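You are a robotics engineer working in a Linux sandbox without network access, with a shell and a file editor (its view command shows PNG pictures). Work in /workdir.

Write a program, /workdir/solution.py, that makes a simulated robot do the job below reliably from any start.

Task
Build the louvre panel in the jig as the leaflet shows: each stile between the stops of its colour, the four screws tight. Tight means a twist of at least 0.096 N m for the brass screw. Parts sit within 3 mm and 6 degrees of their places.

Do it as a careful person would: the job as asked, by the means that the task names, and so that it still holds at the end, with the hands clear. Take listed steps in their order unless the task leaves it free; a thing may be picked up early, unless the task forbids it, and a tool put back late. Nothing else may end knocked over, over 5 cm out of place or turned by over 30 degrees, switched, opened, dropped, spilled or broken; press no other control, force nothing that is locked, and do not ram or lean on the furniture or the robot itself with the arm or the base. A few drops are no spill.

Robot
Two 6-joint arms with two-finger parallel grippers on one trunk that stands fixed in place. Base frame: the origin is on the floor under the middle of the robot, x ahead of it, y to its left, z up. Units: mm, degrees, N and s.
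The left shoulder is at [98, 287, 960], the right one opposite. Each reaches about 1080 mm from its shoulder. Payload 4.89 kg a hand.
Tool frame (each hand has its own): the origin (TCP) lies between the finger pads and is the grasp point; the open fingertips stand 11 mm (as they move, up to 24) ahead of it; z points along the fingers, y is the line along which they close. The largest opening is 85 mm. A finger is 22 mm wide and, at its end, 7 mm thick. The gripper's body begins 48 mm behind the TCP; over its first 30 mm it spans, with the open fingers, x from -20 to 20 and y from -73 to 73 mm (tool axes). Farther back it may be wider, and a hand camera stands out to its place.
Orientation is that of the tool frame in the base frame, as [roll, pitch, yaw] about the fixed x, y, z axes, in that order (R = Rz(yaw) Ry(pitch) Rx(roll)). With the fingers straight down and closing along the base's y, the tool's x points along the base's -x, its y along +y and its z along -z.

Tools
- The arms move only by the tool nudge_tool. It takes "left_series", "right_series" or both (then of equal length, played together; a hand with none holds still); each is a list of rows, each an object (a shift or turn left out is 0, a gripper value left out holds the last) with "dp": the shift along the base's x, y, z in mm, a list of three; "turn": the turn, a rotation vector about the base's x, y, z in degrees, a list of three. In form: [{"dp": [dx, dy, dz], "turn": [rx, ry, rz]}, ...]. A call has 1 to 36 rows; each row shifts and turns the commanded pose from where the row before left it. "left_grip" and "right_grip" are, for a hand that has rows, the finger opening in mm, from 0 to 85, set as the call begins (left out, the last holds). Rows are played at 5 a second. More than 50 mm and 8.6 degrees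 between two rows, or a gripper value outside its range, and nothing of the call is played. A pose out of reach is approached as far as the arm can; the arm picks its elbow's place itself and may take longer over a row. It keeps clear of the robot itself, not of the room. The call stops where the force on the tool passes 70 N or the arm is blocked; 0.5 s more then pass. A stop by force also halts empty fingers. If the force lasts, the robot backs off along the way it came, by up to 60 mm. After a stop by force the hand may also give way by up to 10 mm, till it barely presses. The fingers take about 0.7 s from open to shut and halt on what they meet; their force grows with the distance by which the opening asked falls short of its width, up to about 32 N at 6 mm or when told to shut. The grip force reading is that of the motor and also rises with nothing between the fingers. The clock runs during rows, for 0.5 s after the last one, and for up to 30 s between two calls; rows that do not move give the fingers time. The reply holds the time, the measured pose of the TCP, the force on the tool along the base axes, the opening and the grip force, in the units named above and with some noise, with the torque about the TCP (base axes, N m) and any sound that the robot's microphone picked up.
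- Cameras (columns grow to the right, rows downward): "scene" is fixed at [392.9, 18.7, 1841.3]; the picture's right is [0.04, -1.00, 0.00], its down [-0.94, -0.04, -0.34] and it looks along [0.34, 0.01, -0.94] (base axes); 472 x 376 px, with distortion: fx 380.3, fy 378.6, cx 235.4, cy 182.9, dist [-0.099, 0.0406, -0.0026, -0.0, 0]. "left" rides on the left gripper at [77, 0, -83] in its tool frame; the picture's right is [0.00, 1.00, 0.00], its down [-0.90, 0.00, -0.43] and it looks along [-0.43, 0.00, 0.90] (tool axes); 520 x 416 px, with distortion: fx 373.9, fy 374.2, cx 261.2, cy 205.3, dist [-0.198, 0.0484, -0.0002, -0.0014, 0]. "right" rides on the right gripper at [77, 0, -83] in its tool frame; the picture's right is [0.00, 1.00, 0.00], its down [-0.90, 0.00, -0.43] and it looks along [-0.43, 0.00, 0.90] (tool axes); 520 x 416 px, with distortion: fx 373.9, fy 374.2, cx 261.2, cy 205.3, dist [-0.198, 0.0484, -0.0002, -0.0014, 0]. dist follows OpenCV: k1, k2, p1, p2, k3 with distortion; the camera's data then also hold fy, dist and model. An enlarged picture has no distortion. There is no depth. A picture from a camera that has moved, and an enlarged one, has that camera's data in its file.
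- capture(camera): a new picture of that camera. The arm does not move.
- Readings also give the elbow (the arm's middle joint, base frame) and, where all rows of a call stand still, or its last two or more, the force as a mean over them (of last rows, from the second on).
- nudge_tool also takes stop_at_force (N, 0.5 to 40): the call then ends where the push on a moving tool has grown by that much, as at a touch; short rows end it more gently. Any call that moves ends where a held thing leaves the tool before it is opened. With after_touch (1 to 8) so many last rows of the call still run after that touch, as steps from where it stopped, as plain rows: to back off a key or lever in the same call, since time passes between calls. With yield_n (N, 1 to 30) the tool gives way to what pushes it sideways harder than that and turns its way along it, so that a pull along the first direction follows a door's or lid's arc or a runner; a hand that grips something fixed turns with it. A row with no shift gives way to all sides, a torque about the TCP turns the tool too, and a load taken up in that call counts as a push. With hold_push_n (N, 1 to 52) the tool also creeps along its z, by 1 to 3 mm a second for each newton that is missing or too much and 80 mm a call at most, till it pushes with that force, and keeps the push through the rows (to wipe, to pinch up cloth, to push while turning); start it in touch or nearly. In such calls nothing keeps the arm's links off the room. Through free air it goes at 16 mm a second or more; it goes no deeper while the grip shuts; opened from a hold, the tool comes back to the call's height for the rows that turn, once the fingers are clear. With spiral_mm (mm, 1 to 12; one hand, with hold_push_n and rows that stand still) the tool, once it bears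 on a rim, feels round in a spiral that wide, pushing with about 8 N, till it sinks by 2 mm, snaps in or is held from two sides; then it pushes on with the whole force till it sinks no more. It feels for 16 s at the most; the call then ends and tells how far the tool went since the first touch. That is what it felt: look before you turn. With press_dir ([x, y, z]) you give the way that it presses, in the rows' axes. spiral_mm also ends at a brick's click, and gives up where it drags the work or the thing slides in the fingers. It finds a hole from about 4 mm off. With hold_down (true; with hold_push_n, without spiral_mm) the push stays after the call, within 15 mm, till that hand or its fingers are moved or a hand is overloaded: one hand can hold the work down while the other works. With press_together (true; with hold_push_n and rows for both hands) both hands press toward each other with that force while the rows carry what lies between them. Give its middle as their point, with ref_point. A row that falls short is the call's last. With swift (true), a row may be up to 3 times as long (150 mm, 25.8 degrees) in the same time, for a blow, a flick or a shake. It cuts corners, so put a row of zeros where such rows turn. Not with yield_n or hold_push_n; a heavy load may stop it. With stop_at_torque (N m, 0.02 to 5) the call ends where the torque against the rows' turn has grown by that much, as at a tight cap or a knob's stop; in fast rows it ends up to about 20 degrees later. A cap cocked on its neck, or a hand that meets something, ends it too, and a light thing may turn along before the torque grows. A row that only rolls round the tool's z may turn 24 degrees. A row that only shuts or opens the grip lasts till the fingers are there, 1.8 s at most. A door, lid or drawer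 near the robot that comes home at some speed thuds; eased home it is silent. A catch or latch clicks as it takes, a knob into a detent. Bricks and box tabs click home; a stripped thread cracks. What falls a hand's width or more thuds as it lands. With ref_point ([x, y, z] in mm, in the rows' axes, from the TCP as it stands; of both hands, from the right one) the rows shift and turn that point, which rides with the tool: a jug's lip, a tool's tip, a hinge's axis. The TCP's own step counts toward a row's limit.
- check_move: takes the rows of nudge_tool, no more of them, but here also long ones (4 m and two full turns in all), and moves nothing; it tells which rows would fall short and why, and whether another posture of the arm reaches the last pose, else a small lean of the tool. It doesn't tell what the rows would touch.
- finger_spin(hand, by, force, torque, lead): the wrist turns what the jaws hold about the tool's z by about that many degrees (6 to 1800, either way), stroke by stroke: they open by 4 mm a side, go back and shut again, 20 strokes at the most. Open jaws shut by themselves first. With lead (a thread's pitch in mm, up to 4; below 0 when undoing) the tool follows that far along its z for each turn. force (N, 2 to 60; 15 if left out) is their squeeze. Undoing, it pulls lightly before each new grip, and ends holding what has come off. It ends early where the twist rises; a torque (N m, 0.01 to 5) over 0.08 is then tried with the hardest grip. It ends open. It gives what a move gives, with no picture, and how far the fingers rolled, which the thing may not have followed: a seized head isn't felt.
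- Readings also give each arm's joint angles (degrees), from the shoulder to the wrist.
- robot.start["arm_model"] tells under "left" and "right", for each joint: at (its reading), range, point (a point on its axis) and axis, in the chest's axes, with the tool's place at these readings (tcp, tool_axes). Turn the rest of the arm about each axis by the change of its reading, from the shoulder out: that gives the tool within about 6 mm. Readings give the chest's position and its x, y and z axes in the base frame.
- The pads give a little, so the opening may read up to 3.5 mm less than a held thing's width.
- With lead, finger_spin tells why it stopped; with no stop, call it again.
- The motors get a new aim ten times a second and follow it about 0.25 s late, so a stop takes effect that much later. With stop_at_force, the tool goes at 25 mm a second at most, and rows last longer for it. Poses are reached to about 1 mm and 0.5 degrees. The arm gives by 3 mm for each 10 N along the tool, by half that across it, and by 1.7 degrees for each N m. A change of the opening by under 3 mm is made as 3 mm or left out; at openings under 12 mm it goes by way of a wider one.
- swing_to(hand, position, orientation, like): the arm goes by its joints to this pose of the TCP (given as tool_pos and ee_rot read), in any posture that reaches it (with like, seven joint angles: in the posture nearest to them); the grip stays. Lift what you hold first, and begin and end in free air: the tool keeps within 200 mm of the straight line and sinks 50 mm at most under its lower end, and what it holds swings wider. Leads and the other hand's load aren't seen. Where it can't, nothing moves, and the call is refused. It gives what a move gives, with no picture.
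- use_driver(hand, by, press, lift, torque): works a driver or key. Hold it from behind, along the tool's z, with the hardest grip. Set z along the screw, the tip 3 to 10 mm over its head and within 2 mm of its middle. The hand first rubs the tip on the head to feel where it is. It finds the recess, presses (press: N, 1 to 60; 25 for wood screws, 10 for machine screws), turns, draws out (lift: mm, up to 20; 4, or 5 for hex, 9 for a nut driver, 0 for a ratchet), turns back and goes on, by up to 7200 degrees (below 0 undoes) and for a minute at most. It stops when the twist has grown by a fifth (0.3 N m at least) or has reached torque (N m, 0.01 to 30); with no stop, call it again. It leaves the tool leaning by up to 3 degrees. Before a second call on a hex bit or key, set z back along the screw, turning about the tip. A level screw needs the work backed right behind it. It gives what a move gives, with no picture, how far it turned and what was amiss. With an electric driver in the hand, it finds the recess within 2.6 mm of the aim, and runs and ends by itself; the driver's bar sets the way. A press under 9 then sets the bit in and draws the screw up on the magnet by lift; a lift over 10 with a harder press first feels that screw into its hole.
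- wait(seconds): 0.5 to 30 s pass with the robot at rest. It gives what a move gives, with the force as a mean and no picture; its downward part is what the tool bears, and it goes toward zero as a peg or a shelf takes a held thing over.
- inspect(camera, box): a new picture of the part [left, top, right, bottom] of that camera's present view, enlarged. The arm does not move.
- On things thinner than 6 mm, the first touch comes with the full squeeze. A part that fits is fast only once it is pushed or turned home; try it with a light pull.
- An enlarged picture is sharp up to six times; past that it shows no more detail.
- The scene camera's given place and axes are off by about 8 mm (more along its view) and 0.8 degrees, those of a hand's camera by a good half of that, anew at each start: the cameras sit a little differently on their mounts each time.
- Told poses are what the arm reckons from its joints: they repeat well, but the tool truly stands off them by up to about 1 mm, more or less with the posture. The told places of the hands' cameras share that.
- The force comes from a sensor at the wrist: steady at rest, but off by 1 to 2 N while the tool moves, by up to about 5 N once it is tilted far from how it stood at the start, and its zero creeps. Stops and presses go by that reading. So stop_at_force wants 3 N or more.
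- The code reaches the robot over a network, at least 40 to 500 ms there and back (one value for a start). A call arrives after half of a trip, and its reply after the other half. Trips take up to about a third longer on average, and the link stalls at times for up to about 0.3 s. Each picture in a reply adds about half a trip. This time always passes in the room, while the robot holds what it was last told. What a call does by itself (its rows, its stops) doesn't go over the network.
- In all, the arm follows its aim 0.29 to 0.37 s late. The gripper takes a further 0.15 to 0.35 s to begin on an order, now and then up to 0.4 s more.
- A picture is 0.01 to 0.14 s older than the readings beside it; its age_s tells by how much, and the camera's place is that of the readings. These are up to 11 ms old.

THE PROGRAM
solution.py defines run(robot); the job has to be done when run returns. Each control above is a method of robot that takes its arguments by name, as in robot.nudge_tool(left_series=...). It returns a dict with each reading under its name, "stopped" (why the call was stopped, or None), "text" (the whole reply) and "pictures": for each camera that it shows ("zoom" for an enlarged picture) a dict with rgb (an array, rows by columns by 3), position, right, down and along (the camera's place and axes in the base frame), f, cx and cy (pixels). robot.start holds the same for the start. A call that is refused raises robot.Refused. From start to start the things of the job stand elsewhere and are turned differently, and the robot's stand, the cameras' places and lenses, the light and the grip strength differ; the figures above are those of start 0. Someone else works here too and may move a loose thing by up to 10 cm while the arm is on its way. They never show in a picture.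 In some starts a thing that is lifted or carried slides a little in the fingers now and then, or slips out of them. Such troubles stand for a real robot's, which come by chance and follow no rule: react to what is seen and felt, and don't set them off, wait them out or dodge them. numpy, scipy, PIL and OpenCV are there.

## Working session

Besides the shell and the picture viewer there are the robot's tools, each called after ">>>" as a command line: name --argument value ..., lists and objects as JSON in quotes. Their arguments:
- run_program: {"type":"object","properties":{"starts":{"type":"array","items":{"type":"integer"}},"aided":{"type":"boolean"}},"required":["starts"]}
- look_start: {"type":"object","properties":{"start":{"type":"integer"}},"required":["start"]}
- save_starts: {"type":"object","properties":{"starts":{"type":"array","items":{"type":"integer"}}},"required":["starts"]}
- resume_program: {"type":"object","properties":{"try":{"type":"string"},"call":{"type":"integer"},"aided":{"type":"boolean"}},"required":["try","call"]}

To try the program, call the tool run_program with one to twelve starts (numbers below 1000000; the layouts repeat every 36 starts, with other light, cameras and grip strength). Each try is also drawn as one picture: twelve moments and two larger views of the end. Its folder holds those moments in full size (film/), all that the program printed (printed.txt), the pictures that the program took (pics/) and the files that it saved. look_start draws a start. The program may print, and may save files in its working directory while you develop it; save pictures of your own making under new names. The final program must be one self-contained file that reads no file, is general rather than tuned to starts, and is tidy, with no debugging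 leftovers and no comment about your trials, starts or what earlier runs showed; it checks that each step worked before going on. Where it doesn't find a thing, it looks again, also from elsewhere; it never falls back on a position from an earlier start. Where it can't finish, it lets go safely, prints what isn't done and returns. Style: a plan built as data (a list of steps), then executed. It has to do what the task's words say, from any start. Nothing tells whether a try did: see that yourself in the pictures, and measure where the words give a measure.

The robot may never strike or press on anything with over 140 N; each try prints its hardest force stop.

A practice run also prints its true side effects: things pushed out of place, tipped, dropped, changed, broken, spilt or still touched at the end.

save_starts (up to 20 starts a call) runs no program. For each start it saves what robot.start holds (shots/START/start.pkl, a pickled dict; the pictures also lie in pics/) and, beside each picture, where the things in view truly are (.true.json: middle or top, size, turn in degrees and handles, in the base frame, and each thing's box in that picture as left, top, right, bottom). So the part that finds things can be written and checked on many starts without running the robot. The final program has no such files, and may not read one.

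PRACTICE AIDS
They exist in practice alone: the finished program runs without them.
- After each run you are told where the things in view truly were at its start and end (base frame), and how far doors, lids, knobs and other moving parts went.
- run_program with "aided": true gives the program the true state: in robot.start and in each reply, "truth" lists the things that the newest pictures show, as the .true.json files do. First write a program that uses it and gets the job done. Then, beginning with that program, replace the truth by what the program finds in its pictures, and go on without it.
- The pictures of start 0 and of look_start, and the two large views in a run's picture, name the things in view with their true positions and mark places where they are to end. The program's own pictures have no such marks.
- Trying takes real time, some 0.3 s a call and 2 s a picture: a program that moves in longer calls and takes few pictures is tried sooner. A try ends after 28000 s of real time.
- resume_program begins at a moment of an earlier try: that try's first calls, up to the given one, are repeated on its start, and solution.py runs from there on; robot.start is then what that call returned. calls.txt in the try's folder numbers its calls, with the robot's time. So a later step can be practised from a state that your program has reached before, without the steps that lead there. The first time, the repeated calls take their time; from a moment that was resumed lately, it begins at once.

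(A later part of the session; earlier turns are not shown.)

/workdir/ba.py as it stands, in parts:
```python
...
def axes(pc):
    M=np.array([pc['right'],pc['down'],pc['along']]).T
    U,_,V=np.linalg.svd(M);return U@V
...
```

```bash
cd /workdir
mkdir -p src; cat > src/10_geometry.py <<'E'


# ---------------------------------------------------------------- geometry
# A pose is a 4 x 4 matrix. Lengths are in mm, angles in degrees.

def shift(x=0.0, y=0.0, z=0.0):
    T = np.eye(4)
    T[:3, 3] = x, y, z
    return T


def turn(x=0.0, y=0.0, z=0.0):
    """The pose that turns by the rotation vector (x, y, z)."""
    T = np.eye(4)
    T[:3, :3] = cv2.Rodrigues(np.radians([x, y, z], dtype=float))[0]
    return T


def nudged(T, d):
    """T, shifted by d[:3] and turned by d[3:] in its own axes."""
    return T @ shift(*d[:3]) @ turn(*d[3:])


def inverse(T):
    out = np.eye(4)
    out[:3, :3] = T[:3, :3].T
    out[:3, 3] = -T[:3, :3].T @ T[:3, 3]
    return out


def apply(T, points):
    return np.asarray(points, float) @ T[:3, :3].T + T[:3, 3]


def difference(A, B):
    """The shift and the turn, both in the base's axes, that take pose A to pose B."""
    return B[:3, 3] - A[:3, 3], Rotation.from_matrix(B[:3, :3] @ A[:3, :3].T).as_rotvec(degrees=True)


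def distance(A, B):
    """How far apart two poses are, as (mm, degrees)."""
    return tuple(np.linalg.norm(part) for part in difference(A, B))


def moved(T, dp=(0, 0, 0), dr=(0, 0, 0)):
    """T, shifted by dp and turned on the spot by dr, in the base's axes."""
    out = turn(*dr) @ T
    out[:3, 3] = T[:3, 3] + dp
    return out


def between(A, B, step, angle):
    """Evenly spaced poses from A (left out) to B."""
    dp, dr = difference(A, B)
    n = int(max(1, np.ceil(np.linalg.norm(dp) / step), np.ceil(np.linalg.norm(dr) / angle)))
    return [moved(A, dp * k / n, dr * k / n) for k in range(1, n + 1)]


def flat(x, y, z, yaw):
    return shift(x, y, z) @ turn(z=yaw)


def yaw_of(T):
    return np.degrees(np.arctan2(T[1, 0], T[0, 0]))


def tilt_of(T):
    return np.degrees(np.arccos(np.clip(T[2, 2], -1, 1)))


def unit(v):
    return np.asarray(v, float) / np.linalg.norm(v)


FINGERS_DOWN = turn(y=180)
E
cat > src/20_shapes.py <<'E'


# ---------------------------------------------------------------- shapes
# Each long part has its length along its own x, and its middle at its origin.

class Shape:
    """Edges to look for in pictures, and boxes that hide things and that the arms must miss."""

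    def __init__(self, edges, boxes, piece=9.0):
        self.edges = np.array(edges, float).reshape(-1, 2, 3)
        boxes = np.array(boxes, float).reshape(-1, 3, 2)
        self.low, self.high = boxes.min(2), boxes.max(2)
        mids, halves, owners = [], [], []
        for index, (a, b) in enumerate(self.edges):
            length = np.linalg.norm(b - a)
            trim = min(1.5, 0.2 * length) / length
            n = max(1, round(length / piece))
            for k in range(n):
                mids.append(a + (b - a) * (trim + (1 - 2 * trim) * (k + 0.5) / n))
                halves.append((b - a) * (1 - 2 * trim) * 0.5 / n)
                owners.append(index)
        self.mids, self.halves = np.reshape(mids, (-1, 3)), np.reshape(halves, (-1, 3))
        self.owners = np.array(owners, int)


def loop(points):
    return [(points[k - 1], points[k]) for k in range(len(points))]


def rectangle(xs, ys, z):
    return loop([(xs[0], ys[0], z), (xs[1], ys[0], z), (xs[1], ys[1], z), (xs[0], ys[1], z)])


def circle(x, y, z, radius, sides=8):
    angles = (np.arange(sides) + 0.5) * 2 * np.pi / sides
    r = radius * (1 + 0.5 * (np.pi / sides) ** 2 * 0.85)
    return loop([(x + r * np.cos(a), y + r * np.sin(a), z) for a in angles])


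def box_edges(xs, ys, zs):
    uprights = [((x, y, zs[0]), (x, y, zs[1])) for x in xs for y in ys]
    return rectangle(xs, ys, zs[0]) + rectangle(xs, ys, zs[1]) + uprights


def around(*sizes):
    return [(-s / 2, s / 2) for s in sizes]


def stile_shape(side):
    """The teeth face +y. The grooves run down toward -x if side is 1, toward +x if it is -1."""
    edges = rectangle((-135, 135), (-15, 15), -18)
    edges += [((-135, -15, 18), (135, -15, 18))]
    for s in (-1, 1):
        edges += [((135 * s, -15, 18), (135 * s, 15, 18))]
        edges += [((135 * s, y, -18), (135 * s, y, 18)) for y in (-15, 15)]
        edges += rectangle((105 * s, 133 * s), (-14, 3), 18) + circle(HOLE_X * s, HOLE_Y, 18, 2.65)
        edges += [((x * s, 5, 16.7), (x * s, 15, 16.7)) for x in (113.8, 126.2)]
        edges += [((x * s, 15, -14), (x * s, 15, 16.7)) for x in (113.8, 126.2)]
        edges += [((113.8 * s, 5, 18), (126.2 * s, 5, 18))]
    mouths = np.arange(-64, 97, 32.0)
    for x in mouths:
        edges += [(((x - 6.5) * side, 5, 17), ((x - 6.5) * side, 15, 17)),
                  (((x - 6) * side, 5, 18), ((x + 2) * side, 5, 18)),
                  (((x - 7) * side, 15, 17), ((x - 30) * side, 15, -6))]
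    for a, b in zip([-112.5, *(mouths + 6)], [*(mouths - 7.5), 112.5]):
        edges += [((a * side, 15, 18), (b * side, 15, 18))]
    return Shape(edges, [around(270, 30, 36)])


def rail_shape():
    body = around(149, 30, 36)
    edges = [((-74.5, y, z), (74.5, y, z)) for y in (-15, 15) for z in (-18, 18)]
    boxes = [body]
    for s in (-1, 1):
        x, end = 74.5 * s, 84.5 * s
        boxes.append([(x, end), (-5.5, 5.5), (-14, 18)])
        edges += [((end, -5.5, z), (end, 5.5, z)) for z in (-14, 18)]
        for t in (-1, 1):
            edges += [((x, 5.5 * t, 18), (x, 15 * t, 18)), ((x, 5.5 * t, 18), (end, 5.5 * t, 18)),
                      ((x, 15 * t, -18), (x, 15 * t, 18)), ((end, 5.5 * t, -14), (end, 5.5 * t, 18))]
    return Shape(edges, boxes)


def bead_shape():
    body = around(270, 30, 8)
    edges = box_edges(*body)[:8] + circle(-HOLE_X, HOLE_Y, 4, 3) + circle(HOLE_X, HOLE_Y, 4, 3)
    return Shape(edges, [body])


def slat_shape():
    """Standing on edge, with its thickness along y."""
    body = around(169, 7, 38)
    return Shape(box_edges(*body), [body], piece=7.0)


def jig_shape():
    """The origin is the middle of the plate's top; the red stops are on the -x side."""
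    plate = [(-126, 126), (-165, 165), (-12, 0)]
    edges, boxes = rectangle(plate[0], plate[1], 0), [plate]
    for s in (-1, 1):
        for t in (-1, 1):
            xs = (79 * s, 119 * s)
            boxes.append([xs, (136 * t, 151 * t), (0, 44)])
            edges += [((xs[0], y * t, z), (xs[1], y * t, z))
                      for y, z in ((151, 44), (139, 44), (136, 41), (136, 0), (151, 0))]
            for x in xs:
                edges += [((x, 139 * t, 44), (x, 151 * t, 44)), ((x, 136 * t, 0), (x, 151 * t, 0)),
                          ((x, 136 * t, 0), (x, 136 * t, 41)), ((x, 151 * t, 0), (x, 151 * t, 44))]
            block = [(105.7 * s, 118.7 * s), (99 * t, 129 * t), (0, 44)]
            boxes.append(block)
            edges += rectangle(block[0], block[1], 44)
    return Shape(edges, boxes)


def fingertip(gap):
    """How far the fingertips stand ahead of the TCP at this opening."""
    return np.sqrt(57.15 ** 2 - (gap / 2 - 5.5) ** 2) - 32.7


def gripper_shape(gap):
    """The pads' edges and the boxes of fingers and links, in the tool frame."""
    tip, half = fingertip(gap), gap / 2
    edges, boxes = [], []
    for s in (-1, 1):
        inner, outer = half * s, (half + 7.5) * s
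        edges += [((11, outer, tip - 34), (11, outer, tip - 14)), ((11, inner, tip - 34), (11, inner, tip - 5)),
                  ((-11, inner, tip - 34), (-11, inner, tip - 5)), ((-7, inner, tip), (7, inner, tip)),
                  ((10, inner, tip - 1), (10, outer, tip - 1))]
        boxes += [[(-11, 11), (inner, outer), (tip - 38, tip)],
                  [(-8, 8), (inner, (half + 15) * s), (tip - 45, tip - 5)],
                  [(-20, 20), ((half + 1) * s, (half + 17) * s), (tip - 70, tip - 36)],
                  [(-15, 15), (inner, (half + 38) * s), (tip - 70, tip - 38)]]
    return Shape(edges, boxes, piece=6.0)


STILE = {"red": stile_shape(1), "blue": stile_shape(-1)}
RAIL, BEAD, SLAT, JIG = rail_shape(), bead_shape(), slat_shape(), jig_shape()
E
cat > src/00_head.py <<'E'
"""Builds the louvre panel in its jig: stiles, rails, slats, cover beads, then the four screws."""
import itertools

import cv2
import numpy as np
from scipy.ndimage import gaussian_filter1d
from scipy.optimize import least_squares
from scipy.spatial.transform import Rotation

BENCH = 740.0  # height of the bench top
PLATE = BENCH + 12  # height of the jig's plate
HOLE_X, HOLE_Y = 70.0, -5.0  # where a stile or a bead has its screw holes
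E
cat > src/30_vision.py <<'E'


# ---------------------------------------------------------------- fitting shapes to pictures

def told_pose(picture):
    """The camera's pose as the robot reckons it: x right, y down, z along the view."""
    u, _, v = np.linalg.svd(np.array([picture["right"], picture["down"], picture["along"]], float).T)
    T = shift(*picture["position"])
    T[:3, :3] = u @ v
    return T


class View:
    """One picture, with the camera's pose and the things that are fixed in front of its lens."""

    def __init__(self, picture, mount=np.eye(4), blinds=()):
        self.rgb = np.asarray(picture["rgb"], np.float32)
        self.told = told_pose(picture)
        self.pose = self.told @ mount
        self.blinds = list(blinds)
        self.focal = np.array([picture["f"], picture.get("fy", picture["f"])], float)
        self.centre = np.array([picture["cx"], picture["cy"]], float)
        self.dist = np.array(picture.get("dist", np.zeros(5)), float)
        self.size = np.array(self.rgb.shape[1::-1])
        self.smooth = cv2.GaussianBlur(self.rgb, (0, 0), 0.7)

    def pixels(self, local):
        """Where points in the camera's frame fall in the picture."""
        depth = np.maximum(local[..., 2], 1.0)
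        x, y = local[..., 0] / depth, local[..., 1] / depth
        k1, k2, p1, p2, k3 = self.dist
        r = np.minimum(x * x + y * y, 4.0)
        k = 1 + r * (k1 + r * (k2 + r * k3))
        bent = [x * k + 2 * p1 * x * y + p2 * (r + 2 * x * x), y * k + p1 * (r + 2 * y * y) + 2 * p2 * x * y]
        return np.stack(bent, -1) * self.focal + self.centre

    def project(self, points):
        return self.pixels(apply(inverse(self.pose), points))

    def ray(self, pixel):
        """The direction, in the base frame, in which this pixel looks."""
        guess = (np.asarray(pixel, float) - self.centre) / self.focal
        for _ in range(20):
            guess = guess + (pixel - self.pixels(np.append(guess, 1.0))) / self.focal
        return unit(self.pose[:3, :3] @ np.append(guess, 1.0))

    def inside(self, pixels, margin=2):
        return np.all((pixels >= margin) & (pixels <= self.size - 1 - margin), -1)

    def sample(self, pixels, image=None):
        pixels = np.asarray(pixels, np.float32)
        image = self.smooth if image is None else image
        return cv2.remap(image, pixels[..., 0], pixels[..., 1], cv2.INTER_LINEAR, borderMode=cv2.BORDER_REPLICATE)

    def hidden(self, points, things, swell):
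        """Which points lie behind the boxes of these (shape, pose) pairs, swollen by so many mm."""
        out = np.zeros(len(points), bool)
        for shape, T in things:
            back = inverse(T)
            eye = apply(back, self.pose[:3, 3])
            way = apply(back, points) - eye
            way = np.where(np.abs(way) < 1e-6, 1e-6, way)[:, None]
            a, b = (shape.low - swell - eye) / way, (shape.high + swell - eye) / way
            enter, leave = np.minimum(a, b).max(2), np.maximum(a, b).min(2)
            out |= np.any((enter < leave) & (enter < 1) & (leave > 0), 1)
        return out

    def sees(self, points, others=()):
        points = np.atleast_2d(points)
        return (self.inside(self.project(points)) & ~self.hidden(points, self.blinds, 1.5)
                & ~self.hidden(points, others, 0.3))


class Trace:
    """The visible edge pieces of a shape in a view, and how the picture changes across each."""
    STEP = 0.5

    def __init__(self, view, shape, T, others, reach):
        self.view = view
        mids = apply(T, shape.mids)
        halves = shape.halves @ T[:3, :3].T
        keep = ~view.hidden(mids, [(shape, T)], -0.15)
        for end in (mids - halves, mids + halves):
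            keep &= view.sees(end, others)
        along = view.project(mids + halves) - view.project(mids - halves)
        length = np.linalg.norm(along, axis=1)
        keep &= length > 1.0
        self.points, self.owners = shape.mids[keep], shape.owners[keep]
        self.pixels, along = view.project(mids[keep]), along[keep]
        self.normals = along[:, ::-1] * [-1, 1] / length[keep, None]
        self.worth = np.sqrt(np.minimum(length[keep] / 10, 1.0))
        self.offsets = np.arange(-reach - 3, reach + 3.1, self.STEP)
        self.change = self.score = np.zeros((0, len(self.offsets)))
        if keep.any():
            self.read_profiles(along)

    def read_profiles(self, along):
        spots = (self.pixels[:, None, None] + along[:, None, None] * np.linspace(-0.45, 0.45, 7)[:, None, None]
                 + self.normals[:, None, None] * self.offsets[:, None])
        colours = self.view.sample(spots.reshape(-1, len(self.offsets), 2))
        colours = colours.reshape(len(self.pixels), 7, -1, 3).mean(1)
        self.change = np.linalg.norm(gaussian_filter1d(colours, 1.0, axis=1, order=1), axis=2) / self.STEP
        floor = 2.0 + 0.02 * colours.mean(2)
        ridge = self.change - gaussian_filter1d(self.change, 5.0, axis=1)
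        self.score = np.clip(2.2 * ridge / (self.change + floor), 0, 1)

    def predict(self, T, camera=None):
        """How far, across its edge and in pixels, each piece would lie from where it was traced."""
        local = apply(inverse(self.view.pose if camera is None else camera) @ T, self.points)
        return np.sum((self.view.pixels(local) - self.pixels) * self.normals, 1)

    def match(self, expected, width):
        """The edge nearest to each expected offset: its offset, and how much it counts."""
        c = self.change
        peaks = np.zeros_like(c)
        peaks[:, 1:-1] = (c[:, 1:-1] >= c[:, :-2]) & (c[:, 1:-1] > c[:, 2:])
        merit = peaks * self.score * np.exp(-0.5 * ((self.offsets - expected[:, None]) / width) ** 2)
        rows, k = np.arange(len(c)), np.clip(merit.argmax(1), 1, c.shape[1] - 2)
        a, b, d = c[rows, k - 1], c[rows, k], c[rows, k + 1]
        fraction = np.clip(0.5 * (a - d) / np.minimum(a - 2 * b + d, -1e-6), -0.5, 0.5)
        strength = np.where(merit[rows, k] > 0.02, np.minimum(self.score[rows, k] / 0.5, 1.0), 0.0)
        return self.offsets[k] + fraction * self.STEP, strength * self.worth


def slopes(predict, size):
    """The Jacobian of predict at zero."""
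    base = predict(np.zeros(size))
    return np.stack([(predict(d) - base) / 0.05 for d in np.eye(size) * 0.05], 1)


def best_on_grid(traces, jacobians, slack):
    """The change within the slack that lays most edge pieces on edges. Tries the three loosest ways."""
    spread = np.array([np.percentile(np.abs(column), 90) for column in np.vstack(jacobians).T]) * slack
    ways = np.argsort(-spread)[:3]
    counts = np.clip(np.ceil(spread[ways] / 1.5), 1, 14).astype(int)
    blur = max(0.8, 0.55 * (spread[ways] / counts).max())
    grid = np.zeros((np.prod(2 * counts + 1), 6), np.float32)
    grid[:, ways] = list(itertools.product(*[np.linspace(-1, 1, 2 * n + 1) for n in counts]))
    total = -0.002 * sum(len(t.points) for t in traces) * np.sum(grid ** 2, 1)
    grid *= slack
    for trace, J in zip(traces, jacobians):
        table = gaussian_filter1d(trace.score, blur / trace.STEP, axis=1) * trace.worth[:, None]
        index = (grid @ J.T.astype(np.float32) - trace.offsets[0]) / trace.STEP + 0.5
        index = np.clip(index, 0, table.shape[1] - 1).astype(np.int32)
        total += table[np.arange(len(table)), index].sum(1)
    return grid[total.argmax()].astype(float)


class Fit:
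    """A shape's pose as fitted to views, starting from a guess.

    slack says how far off the guess may be along and about the shape's own axes. support is the share
    of its edges that were found, for the loose direction that has least; spread is the remaining doubt."""

    def __init__(self, shape, guess, views, slack, others=()):
        self.shape, self.pose, self.support = shape, guess, 0.0
        slack = np.maximum(np.asarray(slack, float), 1e-3)
        self.spread = slack
        lever = np.abs(shape.mids).max()
        play = np.linalg.norm(slack[:3]) + np.radians(slack[3:].max()) * lever
        taken = np.zeros(6)
        for stage, widths in enumerate([(2.5, 2.0, 1.5), (1.5, 1.2, 1.0), (1.0, 1.0)]):
            traces = []
            for view in views:
                scale = view.focal[0] / np.linalg.norm(self.pose[:3, 3] - view.pose[:3, 3])
                reach = np.ceil(np.clip(play * scale, 4, 60)) if stage == 0 else 4
                traces.append(Trace(view, shape, self.pose, others, reach))
            traces = [t for t in traces if len(t.points)]
            if sum(len(t.points) for t in traces) < 6:
                return
            jacobians = [slopes(lambda d, t=t: t.predict(nudged(self.pose, d)), 6) for t in traces]
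            J = np.vstack(jacobians)
            d = best_on_grid(traces, jacobians, slack) if stage == 0 else np.zeros(6)
            for width in widths:
                matches = [t.match(j @ d, width) for t, j in zip(traces, jacobians)]
                found, strength = (np.concatenate(part) for part in zip(*matches))
                for _ in range(3):
                    weights = strength / (1 + ((found - J @ d) / (0.6 * width)) ** 2) ** 2
                    normal = J.T @ (J * weights[:, None]) + np.diag(slack ** -2)
                    d = np.linalg.solve(normal, J.T @ (weights * found) - taken / slack ** 2)
            self.pose, taken = nudged(self.pose, d), taken + d
        worth = np.concatenate([t.worth for t in traces])
        hits = strength * (np.abs(found - J @ d) < 1.2)
        telling = J ** 2 * slack ** 2
        loose = worth @ telling > 4.0
        self.share = hits.sum() / worth.sum()
        self.support = min([self.share, *((hits @ telling)[loose] / (worth @ telling)[loose])])
        self.spread = np.sqrt(np.diag(np.linalg.inv(normal)))
E
cat > dev.py <<'E'
import glob,pickle,os,sys,time,json
for f in sorted(glob.glob('/workdir/src/[0-4]*.py')): exec(compile(open(f).read(),f,'exec'))
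from PIL import Image
np.set_printoptions(precision=2,suppress=True,linewidth=200)
def draw(view,things,scale=1,gamma=1,others=(),im=None):
    if im is None:
        im=cv2.resize((255*(view.rgb/255)**gamma).astype(np.uint8),None,fx=scale,fy=scale,interpolation=cv2.INTER_CUBIC)
    for shape,T in things:
        m=apply(T,shape.mids);h=shape.halves@T[:3,:3].T
        if not len(m): continue
        k=view.sees(m,others)&~view.hidden(m,[(shape,T)],-.15)
        for a,b in zip(view.project((m-.5*h)[k]),view.project((m+.5*h)[k])):
            cv2.line(im,tuple(np.round(((a+.5)*scale-.5)*16).astype(int)),tuple(np.round(((b+.5)*scale-.5)*16).astype(int)),(0,255,255),1,cv2.LINE_AA,4)
    return im
def save(ims,cols,name='/workdir/pics/s.png',scale=1):
    h=max(i.shape[0] for i in ims);w=max(i.shape[1] for i in ims)
    W=np.zeros(((len(ims)+cols-1)//cols*h,cols*w,3),np.uint8)
    for k,i in enumerate(ims):
        if i.ndim==2: i=np.dstack([i]*3)
        W[k//cols*h:k//cols*h+i.shape[0],k%cols*w:k%cols*w+i.shape[1]]=np.clip(i,0,255)
    if scale!=1: W=cv2.resize(W,None,fx=scale,fy=scale,interpolation=cv2.INTER_AREA)
    Image.fromarray(W).save(name)
def label(im,t):
    im=np.ascontiguousarray(np.clip(im,0,255).astype(np.uint8))
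    cv2.putText(im,str(t),(4,16),0,.5,(0,0,0),3);cv2.putText(im,str(t),(4,16),0,.5,(255,255,0),1);return im
def edge_offsets(shape,pairs,width=2.5):
    "pairs: (view,T,others). per-edge offset perpendicular to the edge, in the shape's frame"
    A={};
    for v,T,o in pairs:
        t=Trace(v,shape,T,o,6)
        if not len(t.points): continue
        J=slopes(lambda d:t.predict(T@shift(*d)),3);f,w=t.match(np.zeros(len(J)),width)
        for e,j,a,b in zip(t.owners,J,f,w): A.setdefault(e,[]).append((*j,a,b))
    out={}
    for e,r in sorted(A.items()):
        r=np.array(r);J=r[:,:3];d=np.zeros(3)
        for c in(4,2,1,1):
            w=r[:,4]/(1+((r[:,3]-J@d)/c)**2)
            N=J.T@(J*w[:,None])+np.eye(3)*2;d=np.linalg.solve(N,J.T@(w*r[:,3]))
        out[e]=(d,len(r),w.mean())
    return out
E
cat > m1.py <<'E'
exec(open('/workdir/dev.py').read())
D=pickle.load(open('runs/006_start0/cal.pkl','rb'));m,H=pickle.load(open('m0.pkl','rb'))
mount=nudged(np.eye(4),m)
NOM=shift(76.9,0,-82.1)@turn(y=-25.48)@turn(z=90)
V=[View(pc,mount,[(gripper_shape(85.2),told_pose(pc)@inverse(NOM))]) for s,l,pc in D]
things={'jig':(JIG,flat(778,52,752,0)),'red':(STILE['red'],flat(796,-178,758,-1)),'blue':(STILE['blue'],flat(808,-233,758,0)),'r1':(RAIL,flat(849,-435,758,6)),'r2':(RAIL,flat(729,-519,758,-10)),'b1':(BEAD,flat(757,-305,754,0)),'b2':(BEAD,flat(758,-367,754,0))}
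full=[v for v in V if v.dist.any()]
for n,(s,T) in things.items():
    t=time.time();o=[x for k,x in things.items() if k!=n]
    f=Fit(s,T,full,(5,5,1,.2,.2,3),o);things[n]=(s,f.pose);print(n,f.pose[:3,3],round(yaw_of(f.pose),2),round(f.share,2),round(f.support,2),f.spread,round(time.time()-t,2))
pickle.dump({k:v[1] for k,v in things.items()},open('th0.pkl','wb'))
save([draw(V[i],things.values(),1,.8,things.values()) for i in(0,6,23,39,2,21)],3)
E
python3 m1.py
```

```text
jig [779.23  51.18 751.55] 0.06 0.67 0.51 [0.08 0.05 0.11 0.05 0.06 0.03] 0.23
red [ 796.72 -176.82  757.87] -0.61 0.83 0.76 [0.1  0.04 0.09 0.12 0.06 0.03] 0.18
blue [ 808.28 -232.59  757.37] 0.1 0.76 0.68 [0.11 0.05 0.1  0.13 0.07 0.03] 0.16
r1 [ 850.11 -434.39  757.44] 6.03 0.93 0.83 [0.21 0.12 0.23 0.18 0.16 0.13] 0.07
r2 [ 729.76 -518.81  756.  ] -9.56 0.95 0.66 [0.25 0.08 0.21 0.16 0.16 0.09] 0.07
b1 [ 758.38 -303.67  754.22] 0.3 0.72 0.67 [0.19 0.06 0.11 0.18 0.08 0.05] 0.12
b2 [ 758.79 -365.59  753.88] 0.39 0.85 0.85 [0.24 0.06 0.1  0.18 0.08 0.05] 0.11
```

View /workdir/pics/s.png

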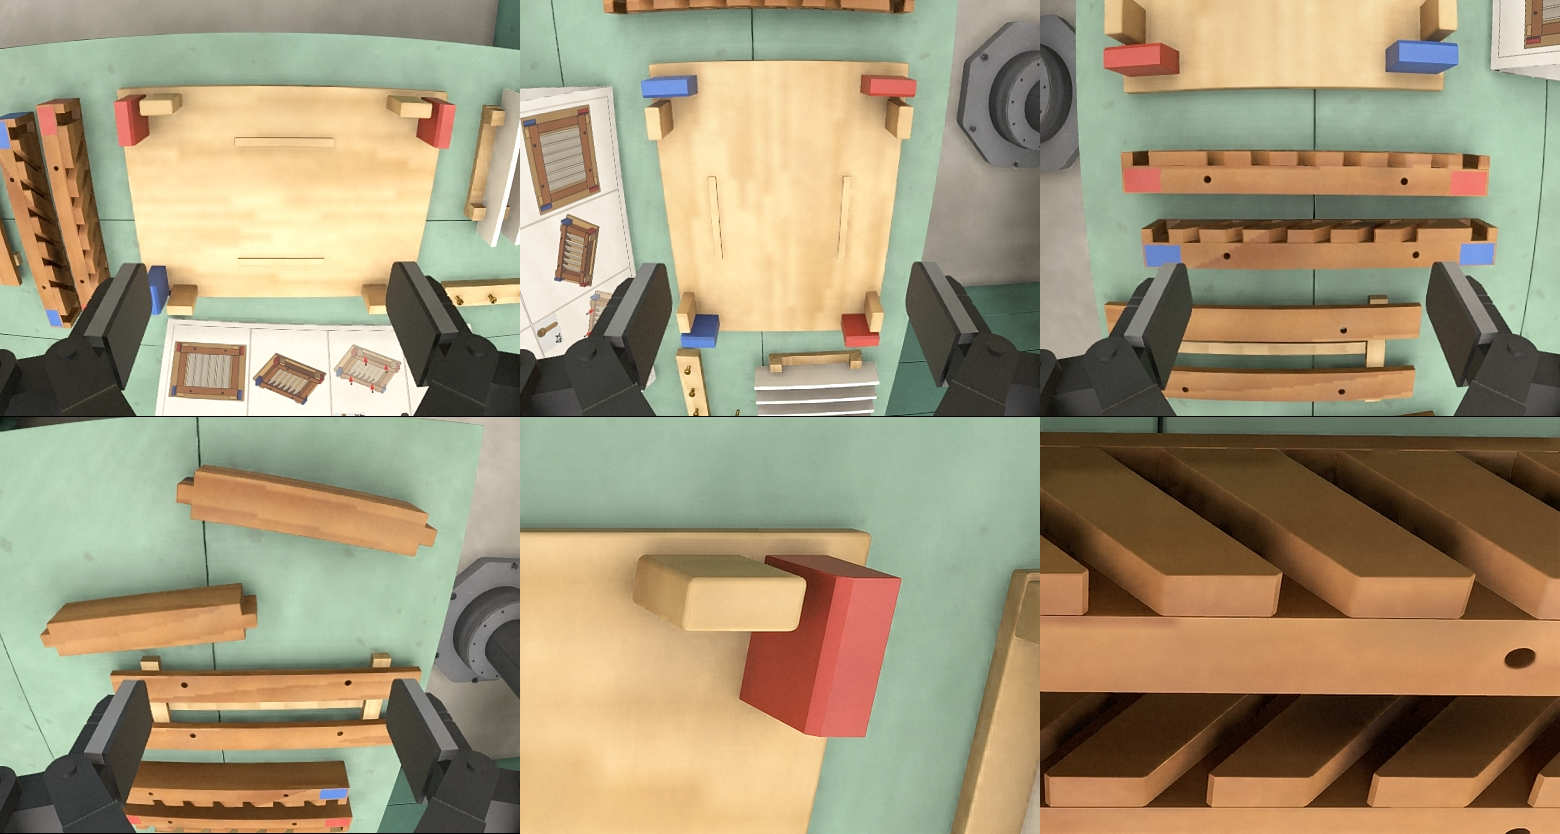

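```bash
cd /workdir; sed -i 's/k=view.sees(m,others)&/k=view.sees(m,[o for o in others if o[1] is not T])\&/' dev.py; cat >> dev.py <<'E'
def param_fit(build,p0,T0,stations,others=(),iters=4,free=(1,1,1,.01,.01,1),cam=(.5,.5,.5,.08,.08,.08),width=3):
    "stations: list of lists of views sharing one camera pose"
    names=list(p0);p=np.array([p0[k] for k in names],float);n=len(p);T=T0.copy();ns=len(stations)
    dc=np.zeros((ns,6));base=[[v.pose.copy() for v in st] for st in stations]
    for it in range(iters):
        S=build(**dict(zip(names,p)));E=S.edges
        dE=[(build(**dict(zip(names,p+d*.05))).edges-E)/.05 for d in np.eye(n)]
        rows=[];F=[];W=[]
        for k,st in enumerate(stations):
            for v,b in zip(st,base[k]):
                v.pose=nudged(b,dc[k]);t=Trace(v,S,T,others,8)
                if not len(t.points): continue
                a,bb=E[t.owners,0],E[t.owners,1];fr=(np.sum((t.points-a)*(bb-a),1)/np.sum((bb-a)**2,1))[:,None]
                Jo=slopes(lambda d:t.predict(nudged(T,d)),6);Jc=slopes(lambda d:t.predict(T,nudged(v.pose,d)),6)
                J=np.zeros((len(Jo),n+6+6*ns));J[:,n:n+6]=Jo;J[:,n+6+6*k:n+12+6*k]=Jc
                for i,e in enumerate(dE): J[:,i]=np.sum(Jo[:,:3]*(e[t.owners,0]*(1-fr)+e[t.owners,1]*fr),1)
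                f,w=t.match(np.zeros(len(J)),width if it<2 else 1.5);rows.append(J);F.append(f);W.append(w)
        J=np.vstack(rows);F=np.concatenate(F);W=np.concatenate(W);sig=np.r_[np.full(n,2.),free,np.tile(cam,ns)];d=np.zeros(len(sig));cur=np.r_[np.zeros(n+6),dc.ravel()]
        for c in(3,2,1,1):
            w=W/(1+((F-J@d)/c)**2);N=J.T@(J*w[:,None])+np.diag(sig**-2);d=np.linalg.solve(N,J.T@(w*F)-cur/sig**2)
        p+=d[:n];T=nudged(T,d[n:n+6]);dc+=d[n+6:].reshape(ns,6)
    sd=np.sqrt(np.diag(np.linalg.inv(N)))
    print(' '.join('%s=%.2f(%.2f)'%x for x in zip(names,p,sd)),'| pose',T[:3,3],round(yaw_of(T),2),'res',np.median(abs(F-J@d)).round(2))
    return dict(zip(names,p)),T
E
cat > m2.py <<'E'
exec(open('/workdir/m1.py').read().split('full=')[0])
P=pickle.load(open('th0.pkl','rb'));things={k:(v[0],P[k]) for k,v in things.items()}
st=[]
for v in V:
    if v.dist.any(): st.append([])
    st[-1].append(v)
def jig(px,py,x0,x1,y0,y1,yc,h,hc,wx0,wx1,wy0,wy1,wh,r0,r1,ry,rh):
    plate = [(-px, px), (-py, py), (-12, 0)]
    edges, boxes = rectangle(plate[0], plate[1], 0), [plate]
    for s in (-1, 1):
        edges+=rectangle((r0*s,r1*s),(-ry,ry),rh)
        for t in (-1, 1):
            xs = (x0 * s, x1 * s)
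            boxes.append([xs, (y0 * t, y1 * t), (0, h)])
            edges += [((xs[0], y * t, z), (xs[1], y * t, z)) for y, z in ((y1, h), (yc, h), (y0, hc), (y0, 0), (y1, 0))]
            for x in xs:
                edges += [((x, yc * t, h), (x, y1 * t, h)), ((x, y0 * t, 0), (x, y1 * t, 0)),((x, y0 * t, 0), (x, y0 * t, hc)), ((x, y1 * t, 0), (x, y1 * t, h))]
            block = [(wx0 * s, wx1 * s), (wy0 * t, wy1 * t), (0, wh)]
            boxes.append(block)
            edges += box_edges(*block)
    return Shape(edges, boxes)
p,T=param_fit(jig,dict(px=126,py=165,x0=79,x1=119,y0=136,y1=151,yc=139,h=44,hc=41,wx0=105.7,wx1=118.7,wy0=99,wy1=129,wh=44,r0=66.5,r1=74.6,ry=50,rh=2),P['jig'],st,[x for k,x in things.items() if k!='jig'],iters=6,free=(1,1,.01,.01,.01,1))
S=jig(**p)
ims=[draw(V[i],[(S,T)],1,.8) for i in(2,8,11)]
def rail(a,b,w,t,zb,zt):
    edges = [((-a, y, z), (a, y, z)) for y in (-w, w) for z in (-18, 18)]
    boxes = [around(2*a,2*w,36)]
    for s in (-1, 1):
        x, end = a * s, b * s
        boxes.append([(x, end), (-t, t), (zb, zt)])
        edges += [((end, -t, z), (end, t, z)) for z in (zb, zt)]
        for u in (-1, 1):
            edges += [((x, t * u, 18), (x, w * u, 18)), ((x, t * u, zt), (end, t * u, zt)),((x, w * u, -18), (x, w * u, 18)), ((end, t * u, zb), (end, t * u, zt))]
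    return Shape(edges, boxes,piece=5)
for r in('r1','r2'):
    T0=P[r].copy();T0[2,3]=758
    p,T=param_fit(rail,dict(a=74.5,b=84.5,w=15,t=5.5,zb=-14,zt=18),T0,st[-3:],free=(1,1,.01,.01,.01,1))
    if r=='r1': ims+=[draw(V[i],[(rail(**p),T)],1,.8) for i in(36,41)]
save(ims,3)
E
python3 m2.py
```

```text
px=125.12(0.08) py=165.30(0.10) x0=78.38(0.06) x1=119.30(0.08) y0=137.42(0.10) y1=153.37(0.10) yc=141.37(0.10) h=42.17(0.10) hc=40.80(0.15) wx0=106.11(0.07) wx1=119.12(0.08) wy0=100.90(0.09) wy1=130.01(0.09) wh=41.05(0.12) r0=66.86(0.09) r1=74.31(0.09) ry=49.62(0.21) rh=3.32(0.18) | pose [778.63  51.39 751.56] 0.03 res 0.25
a=75.10(0.20) b=85.05(0.21) w=14.81(0.05) t=5.91(0.05) zb=-11.87(0.83) zt=17.60(0.22) | pose [ 850.58 -434.59  758.  ] 5.82 res 0.26
a=74.63(0.22) b=84.36(0.34) w=14.78(0.06) t=5.77(0.20) zb=-14.00(2.00) zt=18.51(0.78) | pose [ 730.43 -519.31  758.  ] -9.62 res 0.13
```

View /workdir/pics/s.png

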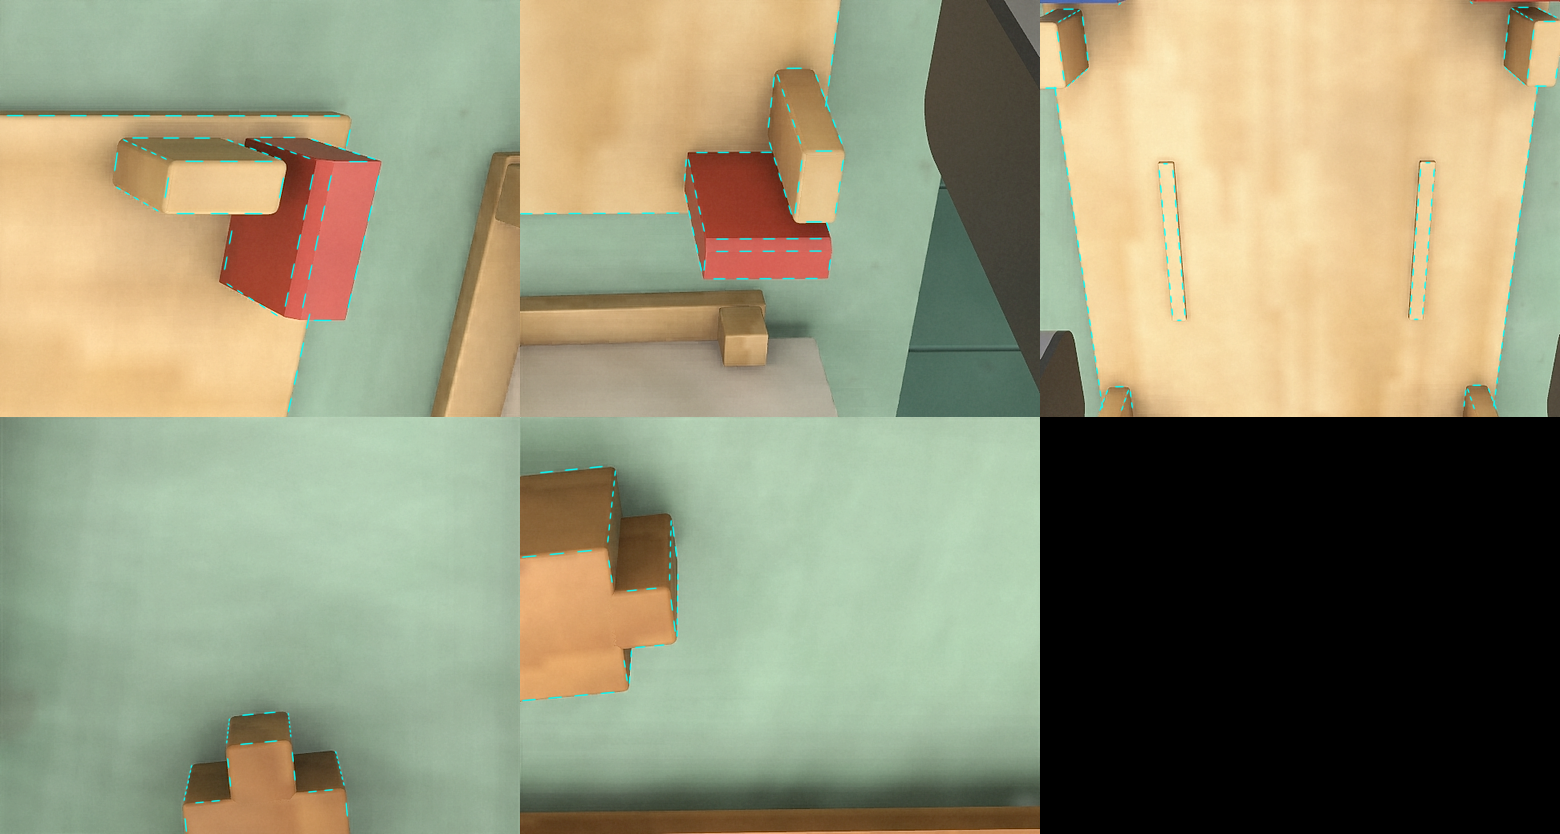

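```bash
cd /workdir; python3 - <<'E'
exec(open('/workdir/dev.py').read())
ims=[]
for s in(0,1,4,25):
  d=pickle.load(open(f'shots/{s}/start.pkl','rb'))
  v=View(d['pictures']['left'])
  for z in(0,740):
    S=.5;g=np.stack(np.meshgrid(np.arange(400),np.arange(300)),-1)/S
    P=np.dstack([900-g[...,1],1000-g[...,0],np.full(g.shape[:2],z)]);px=v.project(P);im=v.sample(px)*v.inside(px)[...,None]
    im=(255*(im/255)**.6).astype(np.uint8)
    for y in range(300,1001,100): im[::4,int((1000-y)*S)]=(255,0,255);cv2.putText(im,str(y),(int((1000-y)*S),290),0,.35,(255,255,255),1)
    ims.append(label(im,(s,z)))
save(ims,4)
E
```

```text
(no output)
```

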